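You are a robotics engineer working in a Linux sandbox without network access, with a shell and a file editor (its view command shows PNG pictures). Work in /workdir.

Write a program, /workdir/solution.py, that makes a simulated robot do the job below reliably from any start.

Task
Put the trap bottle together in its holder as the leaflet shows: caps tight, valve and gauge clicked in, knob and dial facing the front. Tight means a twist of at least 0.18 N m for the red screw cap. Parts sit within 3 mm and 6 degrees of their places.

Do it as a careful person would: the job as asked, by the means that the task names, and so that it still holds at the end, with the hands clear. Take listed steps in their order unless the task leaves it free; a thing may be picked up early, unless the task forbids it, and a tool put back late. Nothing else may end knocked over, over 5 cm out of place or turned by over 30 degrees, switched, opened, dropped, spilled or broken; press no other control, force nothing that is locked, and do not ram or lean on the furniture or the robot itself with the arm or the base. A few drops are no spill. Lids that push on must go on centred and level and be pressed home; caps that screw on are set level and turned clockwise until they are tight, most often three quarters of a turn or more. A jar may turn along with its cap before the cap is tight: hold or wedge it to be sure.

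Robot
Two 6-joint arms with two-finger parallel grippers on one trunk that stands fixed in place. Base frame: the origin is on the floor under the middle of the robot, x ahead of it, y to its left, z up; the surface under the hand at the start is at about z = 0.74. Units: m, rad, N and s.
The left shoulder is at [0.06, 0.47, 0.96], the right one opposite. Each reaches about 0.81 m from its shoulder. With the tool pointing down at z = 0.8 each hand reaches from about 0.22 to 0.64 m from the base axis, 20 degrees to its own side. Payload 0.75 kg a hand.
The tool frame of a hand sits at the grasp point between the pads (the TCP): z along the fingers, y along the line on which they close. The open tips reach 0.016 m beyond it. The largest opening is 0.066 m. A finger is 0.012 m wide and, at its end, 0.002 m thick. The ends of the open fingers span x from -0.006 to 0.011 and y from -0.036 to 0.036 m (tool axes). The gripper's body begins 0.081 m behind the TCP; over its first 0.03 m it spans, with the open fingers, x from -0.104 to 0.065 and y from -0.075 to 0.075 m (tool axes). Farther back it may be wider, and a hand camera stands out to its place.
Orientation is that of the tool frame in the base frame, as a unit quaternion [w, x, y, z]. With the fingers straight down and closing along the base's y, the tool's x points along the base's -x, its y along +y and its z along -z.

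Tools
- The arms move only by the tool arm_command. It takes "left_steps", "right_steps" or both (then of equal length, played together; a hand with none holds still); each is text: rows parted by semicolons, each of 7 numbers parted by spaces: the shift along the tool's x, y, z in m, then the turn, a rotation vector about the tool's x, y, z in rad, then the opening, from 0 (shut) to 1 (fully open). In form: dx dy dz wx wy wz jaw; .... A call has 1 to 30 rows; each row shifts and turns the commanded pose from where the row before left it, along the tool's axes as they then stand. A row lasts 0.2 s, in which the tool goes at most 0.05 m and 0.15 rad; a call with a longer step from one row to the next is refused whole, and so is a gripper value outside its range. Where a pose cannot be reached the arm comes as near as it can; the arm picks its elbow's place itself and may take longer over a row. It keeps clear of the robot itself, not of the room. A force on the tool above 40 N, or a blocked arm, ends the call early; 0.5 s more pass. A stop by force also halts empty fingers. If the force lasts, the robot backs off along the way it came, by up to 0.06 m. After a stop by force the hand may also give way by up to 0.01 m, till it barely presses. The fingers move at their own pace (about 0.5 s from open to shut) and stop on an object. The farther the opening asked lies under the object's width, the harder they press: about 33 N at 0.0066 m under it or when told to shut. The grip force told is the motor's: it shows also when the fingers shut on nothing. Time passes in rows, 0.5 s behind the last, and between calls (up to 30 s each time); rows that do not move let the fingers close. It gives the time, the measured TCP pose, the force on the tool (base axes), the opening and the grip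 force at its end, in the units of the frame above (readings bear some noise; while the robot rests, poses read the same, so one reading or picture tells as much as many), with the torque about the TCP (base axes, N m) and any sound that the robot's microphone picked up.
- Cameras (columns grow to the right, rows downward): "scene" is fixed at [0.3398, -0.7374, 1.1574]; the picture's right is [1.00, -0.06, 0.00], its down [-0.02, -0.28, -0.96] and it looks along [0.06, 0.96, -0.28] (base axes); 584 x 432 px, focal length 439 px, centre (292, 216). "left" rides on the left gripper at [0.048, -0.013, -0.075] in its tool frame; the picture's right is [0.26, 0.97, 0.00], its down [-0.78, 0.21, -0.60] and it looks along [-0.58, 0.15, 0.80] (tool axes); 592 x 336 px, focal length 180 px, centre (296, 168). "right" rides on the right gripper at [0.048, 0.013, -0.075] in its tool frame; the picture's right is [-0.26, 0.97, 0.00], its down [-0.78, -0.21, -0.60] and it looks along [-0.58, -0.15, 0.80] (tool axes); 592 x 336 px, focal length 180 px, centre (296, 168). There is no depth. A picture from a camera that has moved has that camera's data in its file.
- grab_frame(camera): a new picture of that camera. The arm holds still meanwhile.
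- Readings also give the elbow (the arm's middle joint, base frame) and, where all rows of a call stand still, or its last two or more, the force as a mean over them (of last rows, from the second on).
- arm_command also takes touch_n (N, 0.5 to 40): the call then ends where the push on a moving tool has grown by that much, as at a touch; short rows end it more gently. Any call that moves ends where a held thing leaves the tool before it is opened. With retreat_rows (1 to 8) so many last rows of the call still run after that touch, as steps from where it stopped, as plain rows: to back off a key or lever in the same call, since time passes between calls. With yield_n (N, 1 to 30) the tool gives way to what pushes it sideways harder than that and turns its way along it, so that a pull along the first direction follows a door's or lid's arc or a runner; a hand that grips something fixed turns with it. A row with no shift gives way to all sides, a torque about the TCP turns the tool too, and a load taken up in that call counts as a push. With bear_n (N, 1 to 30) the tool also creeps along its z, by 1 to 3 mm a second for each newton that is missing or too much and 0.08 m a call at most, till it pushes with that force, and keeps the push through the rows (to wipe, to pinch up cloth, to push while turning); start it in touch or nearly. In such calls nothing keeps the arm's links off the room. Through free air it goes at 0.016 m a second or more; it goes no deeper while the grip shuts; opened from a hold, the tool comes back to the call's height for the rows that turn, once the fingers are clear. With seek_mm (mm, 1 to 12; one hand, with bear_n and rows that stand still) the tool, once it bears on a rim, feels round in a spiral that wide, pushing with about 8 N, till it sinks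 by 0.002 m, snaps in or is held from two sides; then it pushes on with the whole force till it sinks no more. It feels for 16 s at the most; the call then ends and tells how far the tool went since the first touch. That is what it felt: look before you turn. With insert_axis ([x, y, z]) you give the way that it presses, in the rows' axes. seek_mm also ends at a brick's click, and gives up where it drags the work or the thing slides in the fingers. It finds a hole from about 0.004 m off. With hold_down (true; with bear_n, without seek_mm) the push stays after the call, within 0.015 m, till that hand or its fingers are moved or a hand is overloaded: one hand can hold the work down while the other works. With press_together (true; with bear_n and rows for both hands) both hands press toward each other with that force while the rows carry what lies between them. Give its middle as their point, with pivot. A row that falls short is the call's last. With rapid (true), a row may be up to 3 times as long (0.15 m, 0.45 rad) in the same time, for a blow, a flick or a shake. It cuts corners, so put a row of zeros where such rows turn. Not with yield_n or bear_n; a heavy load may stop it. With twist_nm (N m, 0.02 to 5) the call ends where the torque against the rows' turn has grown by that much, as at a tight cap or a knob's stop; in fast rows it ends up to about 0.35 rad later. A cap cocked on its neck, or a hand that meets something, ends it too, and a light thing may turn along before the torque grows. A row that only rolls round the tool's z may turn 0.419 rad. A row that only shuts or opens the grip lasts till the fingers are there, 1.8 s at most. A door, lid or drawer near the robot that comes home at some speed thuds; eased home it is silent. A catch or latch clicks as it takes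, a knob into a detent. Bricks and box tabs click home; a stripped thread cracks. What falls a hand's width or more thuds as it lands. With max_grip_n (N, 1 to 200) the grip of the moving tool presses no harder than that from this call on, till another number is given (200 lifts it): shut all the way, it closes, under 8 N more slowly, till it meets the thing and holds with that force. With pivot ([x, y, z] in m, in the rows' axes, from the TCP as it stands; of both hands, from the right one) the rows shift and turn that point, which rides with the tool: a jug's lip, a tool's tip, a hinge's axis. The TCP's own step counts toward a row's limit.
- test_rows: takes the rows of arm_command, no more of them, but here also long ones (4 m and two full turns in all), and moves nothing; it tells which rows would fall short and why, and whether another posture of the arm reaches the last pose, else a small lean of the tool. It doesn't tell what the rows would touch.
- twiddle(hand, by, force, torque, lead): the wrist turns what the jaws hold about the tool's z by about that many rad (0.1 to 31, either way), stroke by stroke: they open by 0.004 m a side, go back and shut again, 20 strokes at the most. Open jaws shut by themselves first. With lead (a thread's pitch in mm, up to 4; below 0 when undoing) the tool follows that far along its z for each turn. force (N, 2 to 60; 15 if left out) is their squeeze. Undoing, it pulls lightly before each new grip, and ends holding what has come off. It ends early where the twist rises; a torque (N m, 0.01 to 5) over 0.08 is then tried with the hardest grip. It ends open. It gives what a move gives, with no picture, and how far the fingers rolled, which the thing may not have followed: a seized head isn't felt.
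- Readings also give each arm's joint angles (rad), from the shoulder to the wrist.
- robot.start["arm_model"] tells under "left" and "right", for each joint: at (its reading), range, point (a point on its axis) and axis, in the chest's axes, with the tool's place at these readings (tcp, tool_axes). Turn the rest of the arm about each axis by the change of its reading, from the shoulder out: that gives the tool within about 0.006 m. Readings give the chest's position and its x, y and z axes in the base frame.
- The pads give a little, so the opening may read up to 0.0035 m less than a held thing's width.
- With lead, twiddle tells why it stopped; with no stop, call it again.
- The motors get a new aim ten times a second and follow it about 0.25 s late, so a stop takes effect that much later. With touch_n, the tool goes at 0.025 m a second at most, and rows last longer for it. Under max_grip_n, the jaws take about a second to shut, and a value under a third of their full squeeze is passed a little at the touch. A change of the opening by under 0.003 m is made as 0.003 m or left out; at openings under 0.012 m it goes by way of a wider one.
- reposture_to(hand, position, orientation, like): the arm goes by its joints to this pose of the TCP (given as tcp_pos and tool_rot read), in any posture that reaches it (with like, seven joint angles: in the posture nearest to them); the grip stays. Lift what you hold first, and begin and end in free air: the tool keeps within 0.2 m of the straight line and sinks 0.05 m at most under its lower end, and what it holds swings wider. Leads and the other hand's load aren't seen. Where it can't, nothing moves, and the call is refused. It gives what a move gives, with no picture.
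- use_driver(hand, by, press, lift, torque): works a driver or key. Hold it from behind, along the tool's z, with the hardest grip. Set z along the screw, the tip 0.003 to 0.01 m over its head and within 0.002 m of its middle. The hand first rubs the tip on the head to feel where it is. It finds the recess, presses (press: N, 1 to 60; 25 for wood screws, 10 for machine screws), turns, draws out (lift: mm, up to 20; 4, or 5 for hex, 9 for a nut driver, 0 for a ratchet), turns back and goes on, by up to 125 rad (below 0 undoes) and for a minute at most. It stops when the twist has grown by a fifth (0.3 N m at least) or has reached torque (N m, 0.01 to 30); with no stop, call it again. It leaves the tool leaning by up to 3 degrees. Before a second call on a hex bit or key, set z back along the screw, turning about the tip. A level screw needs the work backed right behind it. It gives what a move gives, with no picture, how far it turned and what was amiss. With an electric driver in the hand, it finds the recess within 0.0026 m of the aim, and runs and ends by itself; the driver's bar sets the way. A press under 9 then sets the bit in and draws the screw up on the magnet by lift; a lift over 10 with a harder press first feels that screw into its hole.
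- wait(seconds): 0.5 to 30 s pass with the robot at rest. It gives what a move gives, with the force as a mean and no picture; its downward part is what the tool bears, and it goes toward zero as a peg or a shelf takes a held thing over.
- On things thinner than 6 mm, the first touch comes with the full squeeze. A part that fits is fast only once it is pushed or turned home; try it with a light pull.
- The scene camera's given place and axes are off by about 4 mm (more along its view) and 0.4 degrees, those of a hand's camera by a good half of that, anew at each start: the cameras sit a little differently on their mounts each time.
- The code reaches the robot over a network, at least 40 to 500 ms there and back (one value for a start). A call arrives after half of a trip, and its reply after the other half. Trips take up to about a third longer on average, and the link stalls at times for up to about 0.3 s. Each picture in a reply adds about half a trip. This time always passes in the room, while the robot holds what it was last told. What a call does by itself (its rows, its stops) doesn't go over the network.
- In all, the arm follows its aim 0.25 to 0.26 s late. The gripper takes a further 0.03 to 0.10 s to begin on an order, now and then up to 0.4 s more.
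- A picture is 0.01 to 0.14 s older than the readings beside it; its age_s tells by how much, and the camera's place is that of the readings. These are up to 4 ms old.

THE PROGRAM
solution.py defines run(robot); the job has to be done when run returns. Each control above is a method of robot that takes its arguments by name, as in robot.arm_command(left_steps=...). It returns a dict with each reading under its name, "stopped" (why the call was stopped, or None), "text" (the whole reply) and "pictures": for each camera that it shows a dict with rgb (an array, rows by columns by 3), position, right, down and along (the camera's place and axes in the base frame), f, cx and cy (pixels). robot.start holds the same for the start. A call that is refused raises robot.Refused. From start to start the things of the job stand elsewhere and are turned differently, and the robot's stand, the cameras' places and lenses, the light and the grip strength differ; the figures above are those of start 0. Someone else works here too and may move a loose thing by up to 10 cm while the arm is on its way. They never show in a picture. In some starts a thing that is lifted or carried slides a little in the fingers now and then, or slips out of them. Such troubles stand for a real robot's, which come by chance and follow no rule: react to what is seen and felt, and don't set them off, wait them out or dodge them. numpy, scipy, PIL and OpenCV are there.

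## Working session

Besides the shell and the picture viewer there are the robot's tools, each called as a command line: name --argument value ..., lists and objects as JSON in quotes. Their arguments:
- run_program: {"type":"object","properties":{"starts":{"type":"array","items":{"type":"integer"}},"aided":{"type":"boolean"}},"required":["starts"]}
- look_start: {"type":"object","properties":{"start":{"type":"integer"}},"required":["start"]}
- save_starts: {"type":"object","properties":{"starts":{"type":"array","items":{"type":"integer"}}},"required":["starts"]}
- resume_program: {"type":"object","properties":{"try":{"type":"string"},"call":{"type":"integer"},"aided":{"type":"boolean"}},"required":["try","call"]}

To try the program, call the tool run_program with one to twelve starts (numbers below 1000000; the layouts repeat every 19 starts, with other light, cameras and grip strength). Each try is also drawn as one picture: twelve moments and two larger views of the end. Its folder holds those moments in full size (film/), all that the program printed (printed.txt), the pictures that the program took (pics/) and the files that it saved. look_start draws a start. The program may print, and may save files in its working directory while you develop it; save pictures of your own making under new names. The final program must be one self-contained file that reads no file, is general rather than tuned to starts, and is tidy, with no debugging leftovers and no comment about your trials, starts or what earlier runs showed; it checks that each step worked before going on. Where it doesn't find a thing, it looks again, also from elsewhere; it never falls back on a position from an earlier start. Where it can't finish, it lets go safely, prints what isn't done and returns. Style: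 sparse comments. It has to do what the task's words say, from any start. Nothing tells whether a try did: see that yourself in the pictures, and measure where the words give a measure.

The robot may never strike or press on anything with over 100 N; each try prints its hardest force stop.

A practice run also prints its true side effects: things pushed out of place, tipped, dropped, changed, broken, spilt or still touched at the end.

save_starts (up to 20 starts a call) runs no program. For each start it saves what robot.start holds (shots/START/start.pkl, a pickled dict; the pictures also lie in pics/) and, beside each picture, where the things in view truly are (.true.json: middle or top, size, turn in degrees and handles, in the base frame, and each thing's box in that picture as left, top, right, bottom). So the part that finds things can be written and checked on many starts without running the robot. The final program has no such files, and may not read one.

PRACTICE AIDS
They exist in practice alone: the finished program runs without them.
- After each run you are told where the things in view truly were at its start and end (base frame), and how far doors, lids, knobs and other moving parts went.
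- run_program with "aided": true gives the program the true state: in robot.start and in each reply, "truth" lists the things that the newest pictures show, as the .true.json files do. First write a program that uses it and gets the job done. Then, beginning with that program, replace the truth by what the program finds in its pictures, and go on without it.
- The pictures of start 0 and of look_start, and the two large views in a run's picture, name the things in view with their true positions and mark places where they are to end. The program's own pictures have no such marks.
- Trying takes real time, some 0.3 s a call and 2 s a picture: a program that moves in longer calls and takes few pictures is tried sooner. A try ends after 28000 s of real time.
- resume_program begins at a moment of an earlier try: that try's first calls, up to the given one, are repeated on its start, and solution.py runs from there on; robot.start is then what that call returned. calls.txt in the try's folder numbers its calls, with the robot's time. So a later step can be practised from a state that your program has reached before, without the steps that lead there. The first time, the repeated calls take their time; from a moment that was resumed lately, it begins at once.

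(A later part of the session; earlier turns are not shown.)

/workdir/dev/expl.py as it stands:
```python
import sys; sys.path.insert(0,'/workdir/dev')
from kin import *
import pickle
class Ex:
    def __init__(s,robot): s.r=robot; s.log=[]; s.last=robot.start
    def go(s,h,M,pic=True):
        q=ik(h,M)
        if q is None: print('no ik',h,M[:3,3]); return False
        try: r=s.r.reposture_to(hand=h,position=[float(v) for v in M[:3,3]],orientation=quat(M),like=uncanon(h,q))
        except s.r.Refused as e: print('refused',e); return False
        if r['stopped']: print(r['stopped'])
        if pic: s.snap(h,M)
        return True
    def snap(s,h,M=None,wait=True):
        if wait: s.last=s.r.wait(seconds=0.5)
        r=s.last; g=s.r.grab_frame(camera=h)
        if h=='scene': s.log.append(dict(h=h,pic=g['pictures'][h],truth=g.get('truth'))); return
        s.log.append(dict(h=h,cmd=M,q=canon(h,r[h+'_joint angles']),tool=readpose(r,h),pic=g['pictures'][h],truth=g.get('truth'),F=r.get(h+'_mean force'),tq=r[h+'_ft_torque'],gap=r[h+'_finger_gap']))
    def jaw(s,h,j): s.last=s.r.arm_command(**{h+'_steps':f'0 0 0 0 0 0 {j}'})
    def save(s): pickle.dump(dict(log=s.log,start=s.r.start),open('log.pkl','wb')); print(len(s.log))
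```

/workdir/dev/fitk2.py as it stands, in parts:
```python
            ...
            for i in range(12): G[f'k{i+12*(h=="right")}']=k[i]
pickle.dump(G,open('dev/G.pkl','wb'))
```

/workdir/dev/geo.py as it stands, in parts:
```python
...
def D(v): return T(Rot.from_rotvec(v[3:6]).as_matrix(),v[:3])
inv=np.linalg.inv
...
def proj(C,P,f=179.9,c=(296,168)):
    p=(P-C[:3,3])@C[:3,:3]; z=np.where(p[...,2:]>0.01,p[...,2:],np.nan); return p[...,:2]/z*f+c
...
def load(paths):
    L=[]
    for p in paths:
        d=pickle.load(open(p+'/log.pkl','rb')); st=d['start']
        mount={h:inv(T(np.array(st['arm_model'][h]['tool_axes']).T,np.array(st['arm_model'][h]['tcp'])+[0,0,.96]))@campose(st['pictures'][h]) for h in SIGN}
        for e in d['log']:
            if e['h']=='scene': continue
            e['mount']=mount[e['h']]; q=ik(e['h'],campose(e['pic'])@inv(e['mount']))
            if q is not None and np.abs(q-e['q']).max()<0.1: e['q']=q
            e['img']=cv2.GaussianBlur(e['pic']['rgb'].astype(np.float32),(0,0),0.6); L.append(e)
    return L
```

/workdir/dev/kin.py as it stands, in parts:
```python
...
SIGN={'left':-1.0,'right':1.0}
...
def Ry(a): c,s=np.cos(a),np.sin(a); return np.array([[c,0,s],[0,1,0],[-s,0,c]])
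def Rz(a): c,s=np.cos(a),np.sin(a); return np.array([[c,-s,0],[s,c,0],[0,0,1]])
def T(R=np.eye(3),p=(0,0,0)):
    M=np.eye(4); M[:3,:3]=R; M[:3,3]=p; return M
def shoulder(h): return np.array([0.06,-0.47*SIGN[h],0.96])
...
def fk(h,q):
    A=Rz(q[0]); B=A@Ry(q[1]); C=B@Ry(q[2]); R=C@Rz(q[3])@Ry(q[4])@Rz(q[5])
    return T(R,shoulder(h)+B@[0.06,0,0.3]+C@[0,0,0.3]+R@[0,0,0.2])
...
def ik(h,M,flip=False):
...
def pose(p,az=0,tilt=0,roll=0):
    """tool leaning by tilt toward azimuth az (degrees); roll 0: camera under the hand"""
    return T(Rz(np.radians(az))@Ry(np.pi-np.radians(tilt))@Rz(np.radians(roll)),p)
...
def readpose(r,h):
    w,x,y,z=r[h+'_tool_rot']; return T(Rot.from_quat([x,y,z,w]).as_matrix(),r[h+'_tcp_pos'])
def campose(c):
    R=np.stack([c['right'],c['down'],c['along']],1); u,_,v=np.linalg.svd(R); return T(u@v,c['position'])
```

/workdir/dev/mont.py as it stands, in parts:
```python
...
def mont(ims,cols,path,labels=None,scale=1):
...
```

View /workdir/v/a.png

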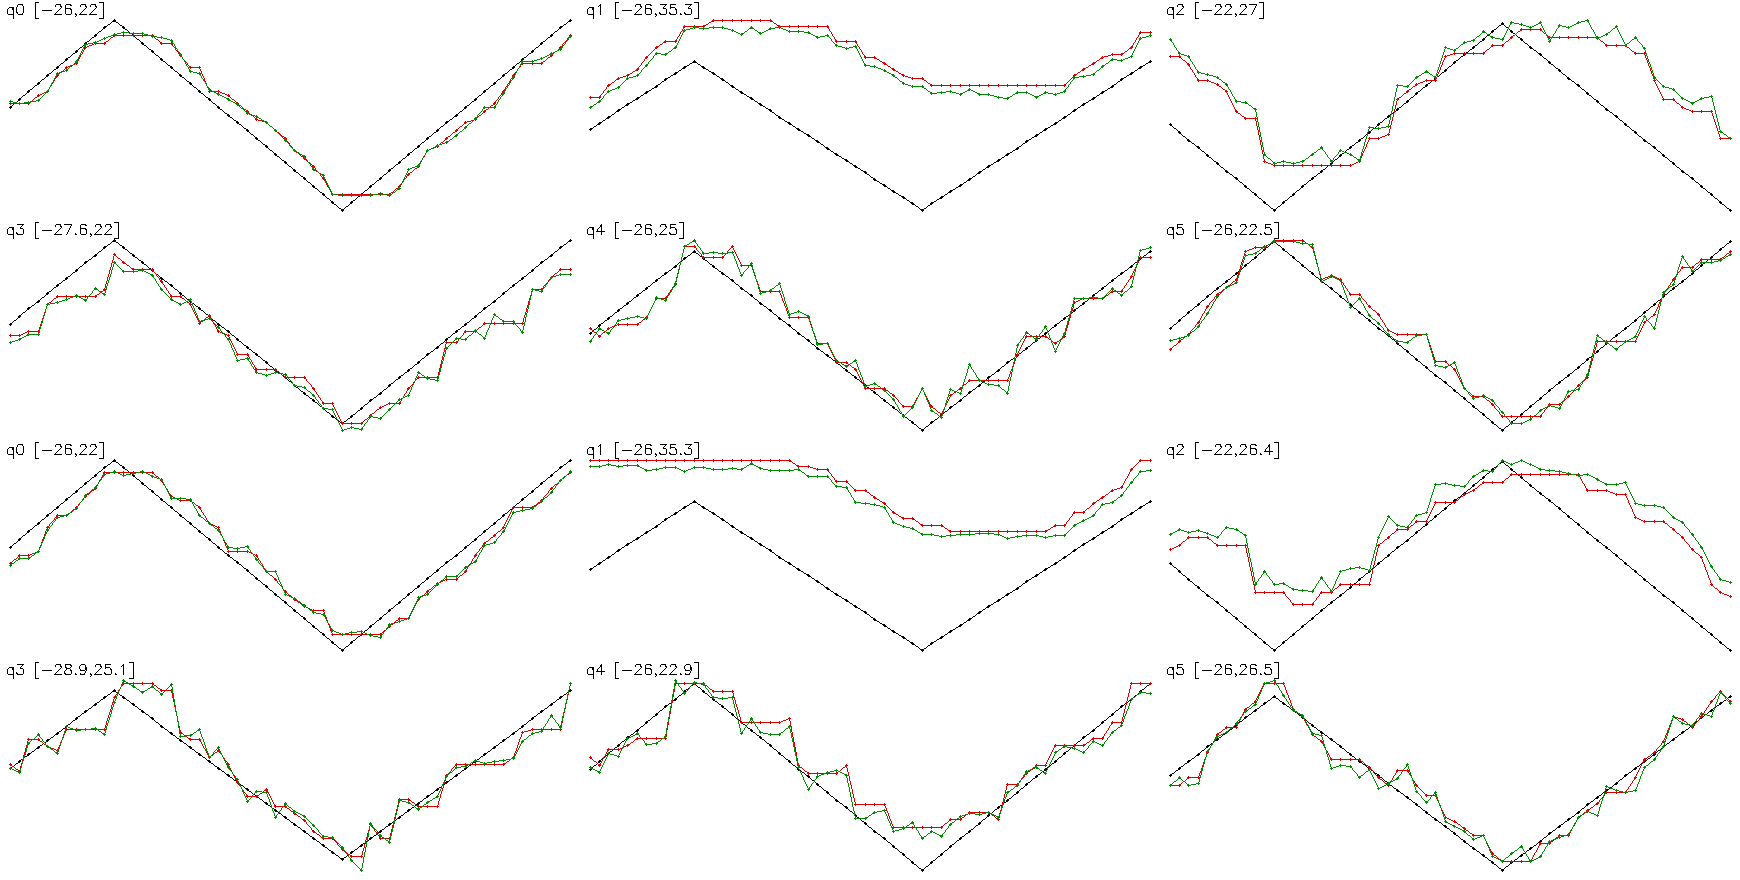

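```bash
cd /workdir; cat >> dev/kin.py <<'E'
def jac(h,q):
    A=Rz(q[0]); B=A@Ry(q[1]); C=B@Ry(q[2]); Dd=C@Rz(q[3]); R=Dd@Ry(q[4])
    e=B@[0.06,0,0.3]; w=e+C@[0,0,.3]; p=w+R@[0,0,.2]
    ax=np.array([A[:,2],A[:,1],A[:,1],C[:,2],Dd[:,1],R[:,2]]); pt=np.array([0*e,0*e,e,w,w,w])
    return np.vstack([np.cross(ax,p-pt).T,ax.T])
E
python3 - <<'E'
import sys; sys.path.insert(0,'/workdir/dev')
from kin import *; import pickle
np.set_printoptions(precision=2,suppress=True,linewidth=200)
for s in (5,23):
  L0=pickle.load(open(f'/workdir/runs/007_start{s}/log.pkl','rb'))
  for L in (L0[:69],L0[69:]):
    e=np.array([l[0]-l[1] for l in L]); tau=np.array([jac('left',l[1]).T@np.r_[l[4],l[5]] for l in L])
    o=[]
    for j in range(6):
        a,b=np.polyfit(e[:,j],tau[:,j],1); o.append((a,-b/a*1e3,np.std(tau[:,j]-a*e[:,j]-b),np.corrcoef(e[:,j],tau[:,j])[0,1],np.ptp(tau[:,j])))
    print(s,np.array(o).T)
# sag over many postures
for run in ('004_start5','005_start5'):
  L=pickle.load(open(f'/workdir/runs/{run}/log.pkl','rb'))['log']
  for h in SIGN:
    V=[e for e in L if e['h']==h and e['cmd'] is not None]
    e=np.array([ik(h,v['cmd'])-v['q'] for v in V]); tau=np.array([jac(h,v['q']).T@np.r_[v['F'],v['tq']] for v in V])
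    def lev(q):
        B=Ry(q[1]); C=B@Ry(q[2]); Dd=C@Rz(q[3]); R=Dd@Ry(q[4]); z=R[:,2]; g=np.array([0,0,-1.])
        return [(B@[.06,0,.3])[0],(C@[0,0,.3])[0],z[0]*.2,np.cross(z*.2,g)@C[:,2],np.cross(z*.2,g)@Dd[:,1]]
    l=np.array([lev(v['q']) for v in V]); one=np.ones(len(V))
    for j,cols in enumerate([[],[0,1,2],[1,2],[3],[4],[]]):
        A=np.c_[tau[:,j],l[:,cols],one]; x=np.linalg.lstsq(A,e[:,j],rcond=None)[0]; print(run[:3],h,j,'K %.1f'%(1/x[0]),x[1:]*1e3,'res %.1f'%(np.std(A@x-e[:,j])*1e3),'tau',np.percentile(tau[:,j],[5,95]))
E
```

```text
5 [[  42.81    1.52  -96.6   -30.42   92.13   -7.17]
 [  -0.9  -143.22   -7.72    1.82   -1.28   -1.71]
 [   0.49    0.41    0.69    0.14    0.79    0.03]
 [   0.33    0.04   -0.79   -0.63    0.45   -0.65]
 [   2.24    1.64    3.93    0.79    2.63    0.16]]
5 [[ -24.45    9.97 -128.06   -6.9    46.61   -0.77]
 [  -1.42  -56.8    -6.74   -3.82   -5.02   -9.94]
 [   0.28    0.35    0.63    0.09    0.75    0.04]
 [  -0.28    0.28   -0.84   -0.39    0.24   -0.07]
 [   1.53    1.94    3.68    0.48    2.31    0.18]]
23 [[  51.41    2.4  -104.83  -24.14   71.11   -7.85]
 [   0.56  -94.21   -7.11    2.18   -2.29   -3.41]
 [   0.38    0.36    0.63    0.14    0.74    0.04]
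 [   0.47    0.08   -0.78   -0.62    0.36   -0.62]
 [   2.25    1.63    3.71    0.78    2.4     0.18]]
23 [[ -26.35   -0.79 -114.82   -6.42   74.47   -6.19]
 [   0.96  268.55   -7.89   -0.58   -2.07   -0.19]
 [   0.31    0.37    0.67    0.1     0.65    0.04]
 [  -0.31   -0.02   -0.78   -0.28    0.44   -0.52]
 [   1.62    1.98    3.68    0.49    2.41    0.19]]
004 left 0 K -224.3 [0.66] res 3.5 tau [-0.22  0.66]
004 left 1 K 75.5 [  50.58 -444.96  -84.65   97.85] res 9.1 tau [-0.32  0.86]
004 left 2 K -223.1 [-348.43    8.58   94.15] res 3.7 tau [-1.7   1.85]
004 left 3 K 485.1 [-54.71  -0.73] res 3.1 tau [-0.2   0.07]
004 left 4 K 10773.3 [-43.77   0.28] res 3.5 tau [-1.41  1.35]
004 left 5 K -11.8 [0.03] res 4.4 tau [-0.07  0.06]
004 right 0 K -322.8 [-0.1] res 3.1 tau [-0.62  0.23]
004 right 1 K 111.1 [ -11.95  478.17  -52.15 -162.56] res 9.2 tau [-0.11  0.64]
004 right 2 K -330.0 [-438.49   -2.79  122.67] res 3.4 tau [-1.41  1.51]
004 right 3 K 172.9 [-69.66  -0.13] res 2.8 tau [-0.07  0.11]
004 right 4 K -783.1 [-45.78   0.53] res 3.0 tau [-1.16  1.22]
004 right 5 K -10.4 [0.52] res 4.3 tau [-0.08  0.07]
005 left 0 K -92.3 [-0.36] res 2.2 tau [-0.2   0.52]
005 left 1 K -86.3 [ 128.55  128.67 -112.87  -73.18] res 7.6 tau [-0.85  1.19]
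005 left 2 K -110.7 [-105.71  -39.62   25.48] res 2.7 tau [-0.91  1.61]
005 left 3 K 134405.1 [-34.14   0.67] res 3.0 tau [-0.17  0.1 ]
005 left 4 K 252.1 [34.27 -3.22] res 2.9 tau [-0.41  1.09]
005 left 5 K -8.2 [-1.52] res 3.4 tau [-0.07  0.05]
005 right 0 K -91.2 [0.47] res 3.4 tau [-0.14  0.38]
005 right 1 K -227.5 [  75.4   454.28  130.09 -158.36] res 8.5 tau [-0.69  0.37]
005 right 2 K -158.3 [-6.63 -8.15 -4.8 ] res 2.6 tau [-1.27  1.38]
005 right 3 K -31572.2 [-68.21   0.27] res 1.7 tau [-0.13  0.11]
005 right 4 K 500.4 [-32.28  -0.3 ] res 3.1 tau [-0.93  0.89]
005 right 5 K -9.8 [0.91] res 4.2 tau [-0.06  0.07]
```

```bash
cd /workdir; cat > solution.py <<'E'
import sys; sys.path.insert(0,'/workdir/dev')
from expl import *
def run(robot):
    X=Ex(robot); X.go('left',pose([.33,.4,1.08]),False)
    h='right'; b=np.array([.4846,-.2134])
    X.go(h,pose([.4,-.3,1.02]))
    for az,r,z,t in ((88,.11,.95,30),(88,.10,.87,45),(88,.09,.85,35),(60,.09,.87,45),(30,.09,.88,45),(0,.09,.88,45),(0,.09,.95,30)):
        d=-r*np.array([np.cos(np.radians(az)),np.sin(np.radians(az))])
        X.go(h,pose([*(b+d),z],az,t,0))
    X.save()
E
```

```text
(no output)
```

run_program --starts '[5]' --aided true

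```text
start 5: the program ran to its end; ended at 28 s after 25 calls; force stops 0; side effects: none; picture: runs/008_start5/film.png
truly, at the start (base frame, m): three-neck bottle middle [0.484, -0.227, 0.81], turned -2.0 degrees; long dip tube middle [0.571, 0.114, 0.833], turned -78.0 degrees; short outlet tube middle [0.582, 0.064, 0.876], turned -78.0 degrees; red screw cap middle [0.452, 0.202, 0.749], turned 38.0 degrees; red screw cap middle [0.349, 0.12, 0.749], turned -97.0 degrees; vent valve middle [0.291, -0.027, 0.782], turned -85.0 degrees; vacuum gauge middle [0.304, -0.091, 0.789], turned -85.0 degrees; fitting block middle [0.302, -0.061, 0.753], turned -85.0 degrees; tube stand middle [0.577, 0.089, 0.806], turned -78.0 degrees; orange lead middle [0.359, -0.352, 0.743]; orange plug middle [0.451, -0.329, 0.746], turned 90.0 degrees; orange plug middle [0.451, -0.376, 0.746], turned 90.0 degrees; orange plug middle [0.451, -0.424, 0.746], turned 90.0 degrees; orange lead middle [0.359, -0.447, 0.743]
truly, at the end (base frame, m): three-neck bottle middle [0.484, -0.227, 0.81], turned -2.0 degrees; long dip tube middle [0.571, 0.114, 0.833], turned -78.0 degrees; short outlet tube middle [0.582, 0.064, 0.876], turned -78.0 degrees; red screw cap middle [0.452, 0.202, 0.749], turned 38.0 degrees; red screw cap middle [0.349, 0.12, 0.749], turned -97.0 degrees; vent valve middle [0.291, -0.027, 0.782], turned -85.0 degrees; vacuum gauge middle [0.304, -0.091, 0.789], turned -85.0 degrees; orange plug middle [0.451, -0.329, 0.746], turned 90.0 degrees; orange lead middle [0.359, -0.352, 0.743]; orange plug middle [0.451, -0.376, 0.746], turned 90.0 degrees; fitting block middle [0.302, -0.061, 0.753], turned -85.0 degrees; orange plug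 middle [0.451, -0.424, 0.746], turned 90.0 degrees; orange lead middle [0.359, -0.447, 0.743]; orange plug middle [0.451, -0.471, 0.746], turned 90.0 degrees; orange plug middle [0.451, -0.519, 0.746], turned 90.0 degrees; orange lead middle [0.359, -0.542, 0.743]
8
```

```bash
cd /workdir; cat > /tmp/t.py <<'E'
import sys,glob; sys.path.insert(0,'/workdir/dev')
from geo import *; from mont import *
G=pickle.load(open('dev/G.pkl','rb')); k=np.array([G[f'k{i+12}'] for i in range(12)])
L=load([sorted(glob.glob('runs/008*'))[0]]); M=T(Rz(G['pa']),[G['px'],G['py'],.74]); ims=[]
for i in (2,3):
    e=L[i]; C=inv(M)@fk('right',e['q']+k[:6])@D(k[6:])@e['mount']
    # rectify on the plane of the necks, 0.2 mm per pixel
    Y,Z=np.meshgrid(np.arange(-.08,.08,.0002),np.arange(.16,-.01,-.0002)); uv=proj(C,np.stack([0*Y,Y,Z],-1))
    im=cv2.remap(e['pic']['rgb'],(uv-.5).astype(np.float32),None,cv2.INTER_CUBIC); im=np.clip((im-90.)*2.2+60,0,255).astype(np.uint8)
    for y in range(-80,80,10): cv2.line(im,((y+80)*5,0),((y+80)*5,12),(255,255,0)); cv2.putText(im,str(y),((y+80)*5-8,24),0,.35,(255,255,0))
    for z in range(0,160,10): cv2.line(im,(0,(160-z)*5),(12,(160-z)*5),(255,255,0)); cv2.line(im,(395,(160-z)*5),(405,(160-z)*5),(255,255,0)); cv2.putText(im,str(z),(14,(160-z)*5+3),0,.35,(255,255,0))
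    ims.append(im); print(C[:3,3])
mont(ims,2,'v/a.png')
E
python3 /tmp/t.py
```

```text
[ 0.18755911 -0.01176641  0.14814388]
[ 0.17445028 -0.01623004  0.13977393]
```

View /workdir/v/a.png

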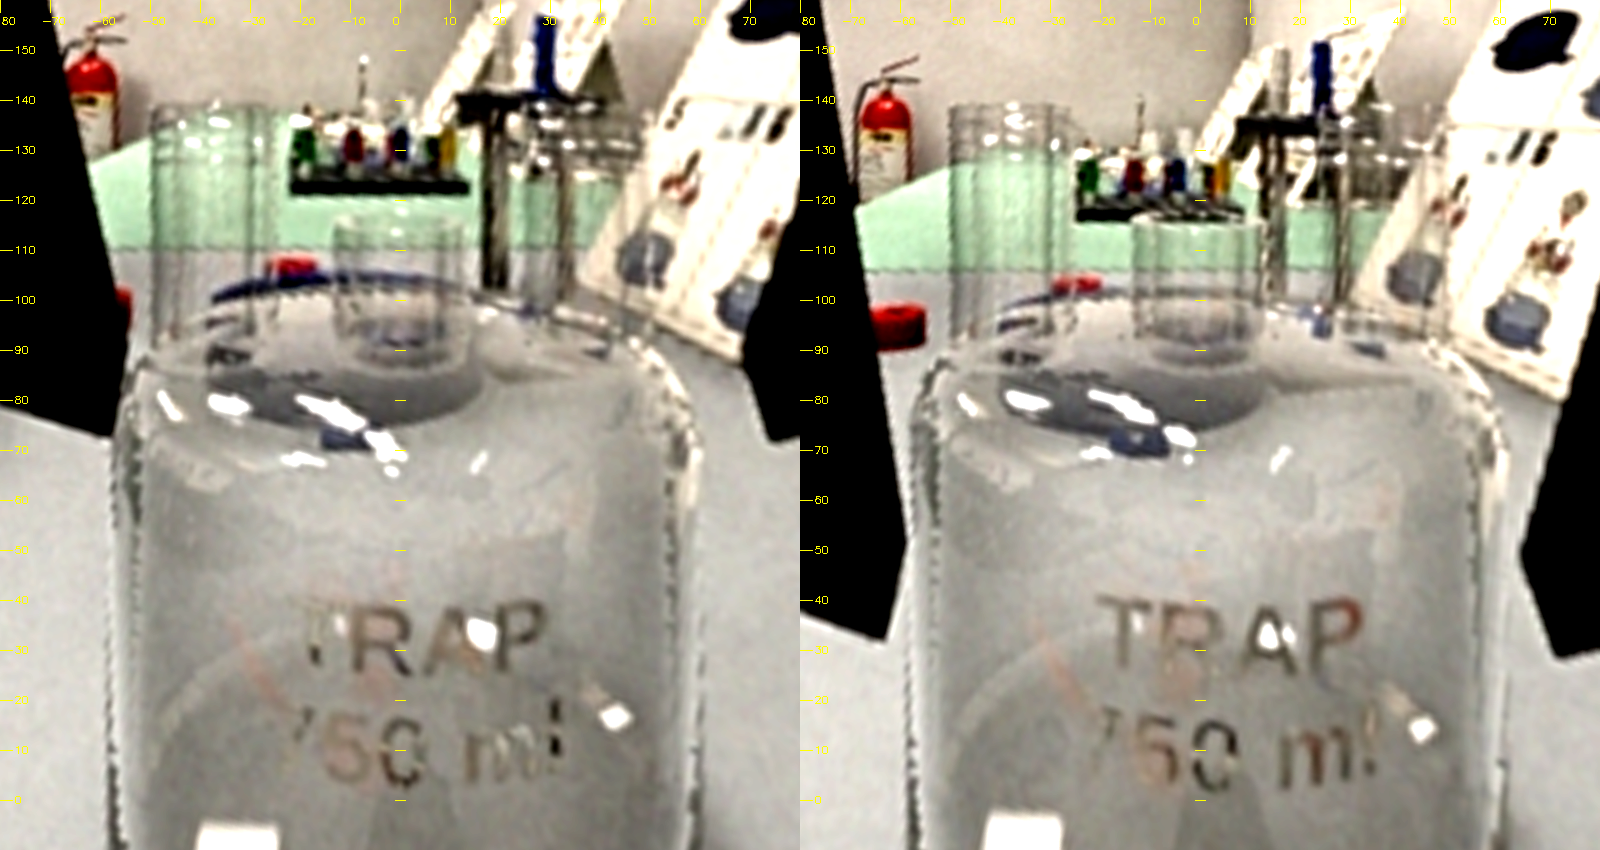

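```bash
cd /workdir; python3 - <<'E'
import sys; sys.path.insert(0,'/workdir/dev')
from kin import *; import pickle
from scipy.optimize import least_squares
V=[]
for run in ('004_start5','005_start5'):
    V+=pickle.load(open(f'/workdir/runs/{run}/log.pkl','rb'))['log']
def fk2(h,q,x):
    q=q+x[4:10]; A=Rz(q[0]); B=A@Ry(q[1]); C=B@Ry(q[2]); R=C@Rz(q[3])@Ry(q[4])@Rz(q[5])
    return T(R,shoulder(h)+B@[0.06+x[0],0,0.3+x[1]]+C@[0,0,0.3+x[2]]+R@[0,0,0.2+x[3]])
for h in SIGN:
    def res(x): return np.concatenate([np.r_[(fk2(h,e['q'],x)-e['tool'])[:3,3],0.2*Rot.from_matrix(fk2(h,e['q'],x)[:3,:3].T@e['tool'][:3,:3]).as_rotvec()] for e in V if e['h']==h])
    r=least_squares(res,np.zeros(10)); print((r.x*1e3).round(2),(r.fun.reshape(-1,6).std(0)*1e3).round(2))
E
mkdir -p src; cat > src/a_kin.py <<'E'
"""Assembles the trap bottle: bottle into holder, tubes, caps, vent valve, gauge."""
import itertools

import cv2
import numpy as np
from scipy.spatial.transform import Rotation

PI = np.pi
TABLE = 0.74
UP = np.array([0.0, 0.0, 1.0])
SIDE = {"left": -1.0, "right": 1.0}
inv, norm, rad = np.linalg.inv, np.linalg.norm, np.radians


class Failed(Exception):
    """A step did not work."""


# ---------------------------------------------------------------- poses

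def turn(axis, angle):
    angle = np.asarray(angle, float)
    i, j = (axis + 1) % 3, (axis + 2) % 3
    M = np.zeros(angle.shape + (4, 4))
    M[..., 3, 3] = M[..., axis, axis] = 1
    M[..., i, i] = M[..., j, j] = np.cos(angle)
    M[..., j, i] = np.sin(angle)
    M[..., i, j] = -np.sin(angle)
    return M


def shift(x=0.0, y=0.0, z=0.0):
    x, y, z = np.broadcast_arrays(x, y, z)
    M = np.tile(np.eye(4), x.shape + (1, 1))
    M[..., 0, 3], M[..., 1, 3], M[..., 2, 3] = x, y, z
    return M


def twist(v):
    M = shift(*v[:3])
    M[:3, :3] = Rotation.from_rotvec(v[3:]).as_matrix()
    return M


def untwist(M):
    return np.r_[M[:3, 3], Rotation.from_matrix(M[:3, :3]).as_rotvec()]


def apply(M, points):
    return points @ M[:3, :3].T + M[:3, 3]


def standing(x, y, yaw=0.0, z=TABLE):
    return shift(x, y, z) @ turn(2, yaw)


def raised(M, height):
    return shift(z=height) @ M


def yaw_of(M):
    return np.arctan2(M[1, 0] - M[0, 1], M[0, 0] + M[1, 1])


def lean_of(M):
    return np.arccos(np.clip(M[2, 2], -1, 1))


def wrap(angle):
    return (angle + PI) % (2 * PI) - PI


def hand_pose(point, heading, lean, roll=0.0):
    """Fingers at a point, leaning from straight down toward a heading; roll 0 has the camera behind."""
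    return shift(*point) @ turn(2, heading) @ turn(1, PI - np.asarray(lean)) @ turn(2, roll)


# ---------------------------------------------------------------- arm geometry

UPPER, ELBOW_OFFSET, FORE, WRIST = 0.3, 0.05955, 0.3, 0.2
Q_LOW = np.array([-2.9, -1.7, 0.2, -2.9, 0.3, -2.92])
Q_HIGH = np.array([2.9, 1.15, 3.0, 2.9, 2.1, 2.92])


def links(q):
    """Joint frames from the shoulder out, then the tool."""
    a = turn(2, q[..., 0])
    b = a @ turn(1, q[..., 1])
    c = b @ shift(ELBOW_OFFSET, 0, UPPER) @ turn(1, q[..., 2])
    d = c @ shift(z=FORE) @ turn(2, q[..., 3])
    e = d @ turn(1, q[..., 4])
    return a, b, c, d, e, e @ turn(2, q[..., 5]) @ shift(z=WRIST)


def forward(q):
    return links(q)[5]


def jacobian(q):
    frames = links(q)
    axes = np.array([F[:3, k] for F, k in zip(frames, (2, 1, 1, 2, 1, 2))])
    arms = frames[5][:3, 3] - np.array([F[:3, 3] for F in frames])
    return np.vstack([np.cross(axes, arms).T, axes.T])


def inverse(M):
    """Joint angles for tool poses in the shoulder's frame, and the reach left over."""
    w = M[..., :3, 3] - WRIST * M[..., :3, 2]
    r, d = np.hypot(w[..., 0], w[..., 1]), norm(w, axis=-1)
    a, skew = np.hypot(UPPER, ELBOW_OFFSET), np.arctan2(ELBOW_OFFSET, UPPER)
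    bend = np.arccos(np.clip((d * d - a * a - FORE ** 2) / (2 * a * FORE), -1, 1))
    q0 = np.arctan2(w[..., 1], w[..., 0])
    q1 = np.arctan2(r, w[..., 2]) - np.arctan2(FORE * np.sin(bend), a + FORE * np.cos(bend)) - skew
    W = turn(1, -q1 - bend - skew) @ turn(2, -q0) @ M
    q = [q0, q1, bend + skew, np.arctan2(W[..., 1, 2], W[..., 0, 2]),
         np.arccos(np.clip(W[..., 2, 2], -1, 1)), np.arctan2(W[..., 2, 1], -W[..., 2, 0])]
    return np.stack(q, -1), a + FORE - d
E
cat > src/b_arm.py <<'E'


# ---------------------------------------------------------------- arm control

OPENING = 0.066
PLAY = np.array([4.0, 14.5, 9.5, 3.5, 3.5, 4.5]) * 1e-3
SAG = np.array([0.0, -24.0, -8.0, 0.0, -3.0, 0.0]) * 1e-3
# Uncertainty of an arm's mounting, its joint zeros and its camera's mounting.
ARM_SIGMA = np.r_[[0.004] * 3, 0.005, 0.005, 1e-4, [0.008] * 3, 0.03, 0.05, 0.05, [0.002] * 3, [0.004] * 3]


def quaternion_pose(position, wxyz):
    M = shift(*position)
    M[:3, :3] = Rotation.from_quat(np.roll(wxyz, -1)).as_matrix()
    return M


def camera_pose(picture):
    u, _, v = np.linalg.svd(np.stack([picture[k] for k in ("right", "down", "along")], 1))
    M = shift(*picture["position"])
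    M[:3, :3] = u @ v
    return M


class Arm:
    """Moves the true fingertips: joint readings are corrected by the calibration, aims by friction and sag."""

    def __init__(self, robot, hand):
        self.robot, self.hand = robot, hand
        model = robot.start["arm_model"][hand]
        self.shoulder = shift(model["point"][1][0], model["point"][1][1], round(robot.start["chest position"][2], 2))
        tool = shift(*np.add(model["tcp"], robot.start["chest position"]))
        tool[:3, :3] = Rotation.from_matrix(np.transpose(model["tool_axes"])).as_matrix()
        self.mount = inv(tool) @ camera_pose(robot.start["pictures"][hand])
        self.errors = np.zeros(18)
        self.read(robot.start)
        self.jaw = OPENING
        self.sag = SAG.copy()
        self.aim = self.q + SAG

    def read(self, reply):
        h, s = self.hand, SIDE[self.hand]
        q = np.array(reply[h + "_joint angles"])[[0, 1, 3, 4, 5, 6]] * [s, 1, 1, s, 1, s]
        seen = inv(self.shoulder) @ quaternion_pose(reply[h + "_tcp_pos"], reply[h + "_tool_rot"])
        now = forward(q)
        miss = np.r_[seen[:3, 3] - now[:3, 3], untwist(seen @ inv(now))[3:]]
        weight = np.array([6.0, 6.0, 6.0, 1.0, 1.0, 1.0])
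        J = jacobian(q) * weight[:, None]
        self.q = q + np.linalg.solve(J.T @ J + np.eye(6), J.T @ (miss * weight))
        self.gap = reply[h + "_finger_gap"]
        self.force = np.array(reply.get(h + "_mean force", reply[h + "_contact_force"]))
        self.torque = np.array(reply[h + "_ft_torque"])
        self.reply = reply

    def tool_at(self, q, errors=None):
        e = self.errors if errors is None else errors
        return self.shoulder @ twist(e[:6]) @ forward(q + e[6:12])

    def eye(self, errors=None):
        """The camera in the tool's frame."""
        return twist((self.errors if errors is None else errors)[12:]) @ self.mount

    @property
    def pose(self):
        return self.tool_at(self.q)

    def solve(self, poses):
        q, reach = inverse(inv(self.shoulder @ twist(self.errors[:6])) @ poses)
        return q - self.errors[6:12], reach

    def margin(self, poses):
        """Positive where poses are within reach and joint limits; 1 where they are comfortable."""
        q, reach = self.solve(poses)
        limits = np.minimum(q - Q_LOW, Q_HIGH - q).min(-1)
        return np.minimum(np.minimum((reach - 0.012) / 0.025, limits / 0.25), 1)

    def send(self, aims, **options):
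        steps = inv(forward(np.vstack([self.aim, aims[:-1]]))) @ forward(aims)
        jaw = " %.4f" % (self.jaw / OPENING)
        rows = ";".join(" ".join("%.6f" % v for v in untwist(M)) + jaw for M in steps)
        self.read(self.robot.arm_command(**{self.hand + "_steps": rows}, **options))
        self.aim = self.q + self.sag if self.reply["stopped"] else aims[-1]

    def track(self, path, speed=0.12, free=True, **options):
        """Follows a path of joint angles; returns why it was stopped, if it was."""
        path = np.vstack([self.q, path])
        poses = forward(path)
        steps = np.array([untwist(M) for M in inv(poses[:-1]) @ poses[1:]])
        cost = np.max([norm(steps[:, :3], axis=1) / (0.2 * speed), norm(steps[:, 3:], axis=1) / min(0.095, speed),
                       np.abs(np.diff(path, axis=0)).max(1) / 0.2], 0)
        clock = np.r_[0, np.cumsum(cost + 1e-6)]
        ticks = np.linspace(0, clock[-1], int(np.ceil(clock[-1])) + 1)
        q = np.stack([np.interp(ticks, clock, joint) for joint in path.T], 1)
        way = np.sign(np.diff(q, axis=0)) * (np.ptp(path, axis=0) > 0.0007)
        aims = q[1:] + self.sag + PLAY * way
        if np.abs(aims[0] - self.aim).max() > 0.02 and clock[-1] > 1:
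            aims = np.vstack([q[0] + self.sag + PLAY * way[0], aims])
        for k in range(0, len(aims), 30):
            self.send(aims[k:k + 30], **options)
            if self.reply["stopped"]:
                return self.reply["stopped"]
        if free:
            lag = self.aim - self.q
            moved = np.abs(q[-1] - q[max(-3, -len(q))]) > 0.003
            self.sag += 0.5 * moved * (lag - PLAY * way[-1] - self.sag)
            self.sag = np.clip(self.sag, lag - 1.2 * PLAY, lag + 1.2 * PLAY)
        return None

    def follow(self, poses, speed=0.12, free=True, **options):
        q, reach = self.solve(np.asarray(poses))
        if reach.min() < 0.002 or np.abs(np.diff(np.vstack([self.q, q]), axis=0)).max() > 1.0:
            raise Failed("the %s arm cannot follow its path" % self.hand)
        return self.track(q, speed, free, **options)

    def line(self, goal, speed=0.1, free=True, **options):
        start = self.pose
        v = untwist(inv(start) @ goal)
        n = int(norm(v[:3]) / 0.005 + norm(v[3:]) / 0.1) + 1
        return self.follow([start @ twist(v * k / n) for k in range(1, n + 1)], speed, free, **options)

    def settle(self, goal, tolerance=0.0008, point=None, slack_z=2.0, tries=8):
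        """Nudges the arm till a point that rides with the tool is in place; returns how far off it is left."""
        point = np.zeros(3) if point is None else point
        for k in range(tries + 1):
            now = self.pose
            miss = (apply(goal, point) - apply(now, point)) / [1, 1, slack_z]
            off = max(norm(miss), 0.06 * norm(untwist(inv(now) @ goal)[3:]))
            if off < tolerance or k == tries:
                return off
            self.follow([goal])

    def grip(self, opening, **options):
        self.jaw = float(np.clip(opening, 0, OPENING))
        self.send(self.aim[None], **options)

    def reposture(self, goal):
        q = self.solve(goal)[0]
        self.sag = SAG.copy()
        aim = q + SAG
        M, s = self.shoulder @ forward(aim), SIDE[self.hand]
        like = np.insert(aim * [s, 1, 1, s, 1, s], 2, 0.0)
        wxyz = np.roll(Rotation.from_matrix(M[:3, :3]).as_quat(), 1)
        self.read(self.robot.reposture_to(hand=self.hand, position=M[:3, 3].tolist(), orientation=wxyz.tolist(),
                                          like=like.tolist()))
        self.aim = aim
E
cat > dev/ex2.py <<'E'
import sys,pickle; sys.path.insert(0,'/workdir/dev')
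for f in ('a_kin','b_arm'): exec(open(f'/workdir/src/{f}.py').read())
np.set_printoptions(precision=1,suppress=True,linewidth=170)
CAL={'left':np.r_[-.00553,.00113,-.00154,0,0,0,rad([-.14,-.1-.08,-.02+.08,-.34,-1.84,1.72]),.00043,-.001,-.00352,rad([.11,-.16,.02])],
     'right':np.r_[0,-.00064,-.00037,0,0,0,rad([-.13,.2-.08,-.5+.08,.47,.83,-.02]),.00007,-.0018,-.00237,rad([-.04,.09,0])]}
HOLDER=standing(.4817,.040,rad(180.1)); SEAT=raised(HOLDER,.007)
LOG=[]
def arms(robot):
    A={h:Arm(robot,h) for h in SIDE}
    for h in A: A[h].errors=CAL[h].copy()
    return A
def snap(a,tag=''):
    g=a.robot.grab_frame(camera=a.hand); LOG.append(dict(h=a.hand,q=a.q,gap=a.gap,pic=g['pictures'][a.hand],truth=g.get('truth'),tag=tag,C=a.pose@a.eye(),M=a.pose)); pickle.dump(LOG,open('log.pkl','wb')); return g.get('truth')
def truth(robot,*names):
    g=robot.grab_frame(camera='scene')
    for t in g['truth']:
        if any(n in t['name'] for n in names): print('      truth',t['name'],t['centre'],t['yaw'],'tilt',t['tilt'],t['foot_top_z'])
def rep(a,goal,tag):
    M=a.pose; x=[l for l in a.reply['text'].split('\n') if not l.startswith(('left_','right_','chest','clock','left joints','right joints'))]
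    print('%.0fs'%a.reply['clock'],tag,'err',(M-goal)[:3,3]*1e3,np.degrees(untwist(M@inv(goal))[3:]),'F',a.force,'T',(a.torque*100).round(),'gap %.1f'%(a.gap*1e3),a.reply[a.hand+'_finger_force'],a.reply['stopped'] or '',*x)
def carry(a,goal,speed=0.1,dyaw=None):
    S=a.pose; D=goal@inv(S); d=yaw_of(D) if dyaw is None else dyaw; n=30; out=[]
    rest=untwist(inv(turn(2,d)@S)@goal)[3:]
    for k in range(1,n+1):
        M=turn(2,d*k/n)@S@twist(np.r_[0,0,0,rest*k/n]); M[:3,3]=S[:3,3]+(goal-S)[:3,3]*k/n; out.append(M)
    return a.follow(out,speed)
E
cat > solution.py <<'E'
exec(open('/workdir/dev/ex2.py').read())
def run(robot):
    A=arms(robot); A['left'].reposture(hand_pose([.33,.42,1.08],0,0)); a=A['right']
    B=standing(.4846,-.2134,rad(-92))
    G=hand_pose([0,0,.1145],rad(-90),rad(40))
    W=B@G; P=SEAT@G; print(a.margin(W),a.margin(raised(P,.05)))
    a.reposture(raised(W,.09)); rep(a,raised(W,.09),'repo')
    a.grip(.045); a.line(raised(W,.04)); rep(a,raised(W,.04),'pre'); print(a.settle(raised(W,.04))); rep(a,raised(W,.04),'pre'); snap(a)
    a.line(W,.04); rep(a,W,'at'); print(a.settle(W)); rep(a,W,'at'); snap(a)
    a.grip(0); rep(a,W,'grip'); snap(a); truth(robot,'bottle')
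    a.line(raised(W,.015),.04); rep(a,raised(W,.015),'lift'); a.settle(raised(W,.05),.002); rep(a,raised(W,.05),'lift'); snap(a); truth(robot,'bottle'); print(a.sag*1e3)
    carry(a,raised(P,.045)); rep(a,raised(P,.045),'over'); print(a.settle(raised(P,.036),point=inv(G)[:3,3])); rep(a,raised(P,.036),'over'); snap(a); truth(robot,'bottle')
    for z in (.024,.012,.002,-.003):
        a.line(raised(P,z),.03,free=False); rep(a,raised(P,z),'down %g'%z)
    truth(robot,'bottle'); snap(a)
    a.grip(.045); rep(a,P,'open'); a.line(raised(P,.07)); snap(a); truth(robot,'bottle')
E
```

```text
[ 2.190e+01 -5.420e+00  7.000e-02 -3.400e-01  4.000e-02 -7.528e+01
  7.535e+01  3.000e-02 -3.900e-01 -8.000e-01] [0.3  0.23 0.39 0.25 0.26 0.26]
[-1.785e+01  2.830e+00  9.000e-02 -3.500e-01 -1.000e-02  5.766e+01
 -5.761e+01  8.000e-02 -7.000e-02  7.000e-01] [0.31 0.28 0.4  0.28 0.2  0.22]
```

run_program --starts '[5]' --aided true

```text
start 5: the program crashed; ended at 2 s after 2 calls; force stops 0; side effects: none; picture: runs/009_start5/film.png
truly, at the start (base frame, m): three-neck bottle middle [0.484, -0.227, 0.81], turned -2.0 degrees; long dip tube middle [0.571, 0.114, 0.833], turned -78.0 degrees; short outlet tube middle [0.582, 0.064, 0.876], turned -78.0 degrees; red screw cap middle [0.452, 0.202, 0.749], turned 38.0 degrees; red screw cap middle [0.349, 0.12, 0.749], turned -97.0 degrees; vent valve middle [0.291, -0.027, 0.782], turned -85.0 degrees; vacuum gauge middle [0.304, -0.091, 0.789], turned -85.0 degrees; fitting block middle [0.302, -0.061, 0.753], turned -85.0 degrees; tube stand middle [0.577, 0.089, 0.806], turned -78.0 degrees; orange lead middle [0.359, -0.352, 0.743]; orange plug middle [0.451, -0.329, 0.746], turned 90.0 degrees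; orange plug middle [0.451, -0.376, 0.746], turned 90.0 degrees; orange plug middle [0.451, -0.424, 0.746], turned 90.0 degrees; orange lead middle [0.359, -0.447, 0.743]
truly, at the end (base frame, m): three-neck bottle middle [0.484, -0.227, 0.81], turned -2.0 degrees; long dip tube middle [0.571, 0.114, 0.833], turned -78.0 degrees; short outlet tube middle [0.582, 0.064, 0.876], turned -78.0 degrees; red screw cap middle [0.452, 0.202, 0.749], turned 38.0 degrees; red screw cap middle [0.349, 0.12, 0.749], turned -97.0 degrees; vent valve middle [0.291, -0.027, 0.782], turned -85.0 degrees; vacuum gauge middle [0.304, -0.091, 0.789], turned -85.0 degrees; fitting block middle [0.302, -0.061, 0.753], turned -85.0 degrees; orange lead middle [0.359, -0.352, 0.743]; orange plug middle [0.451, -0.329, 0.746], turned 90.0 degrees; orange plug middle [0.451, -0.376, 0.746], turned 90.0 degrees; tube stand middle [0.577, 0.089, 0.806], turned -78.0 degrees; orange plug middle [0.451, -0.424, 0.746], turned 90.0 degrees; orange lead middle [0.359, -0.447, 0.743]
-0.6456237990969567 0.6007652853489102
Traceback (most recent call last):
  File "solution.py", line 7, in run
    a.reposture(raised(W,.09)); rep(a,raised(W,.09),'repo')
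    ~~~~~~~~~~~^^^^^^^^^^^^^^^
  File "<string>", line 143, in reposture
Refused: it found no way there; nothing moved
```

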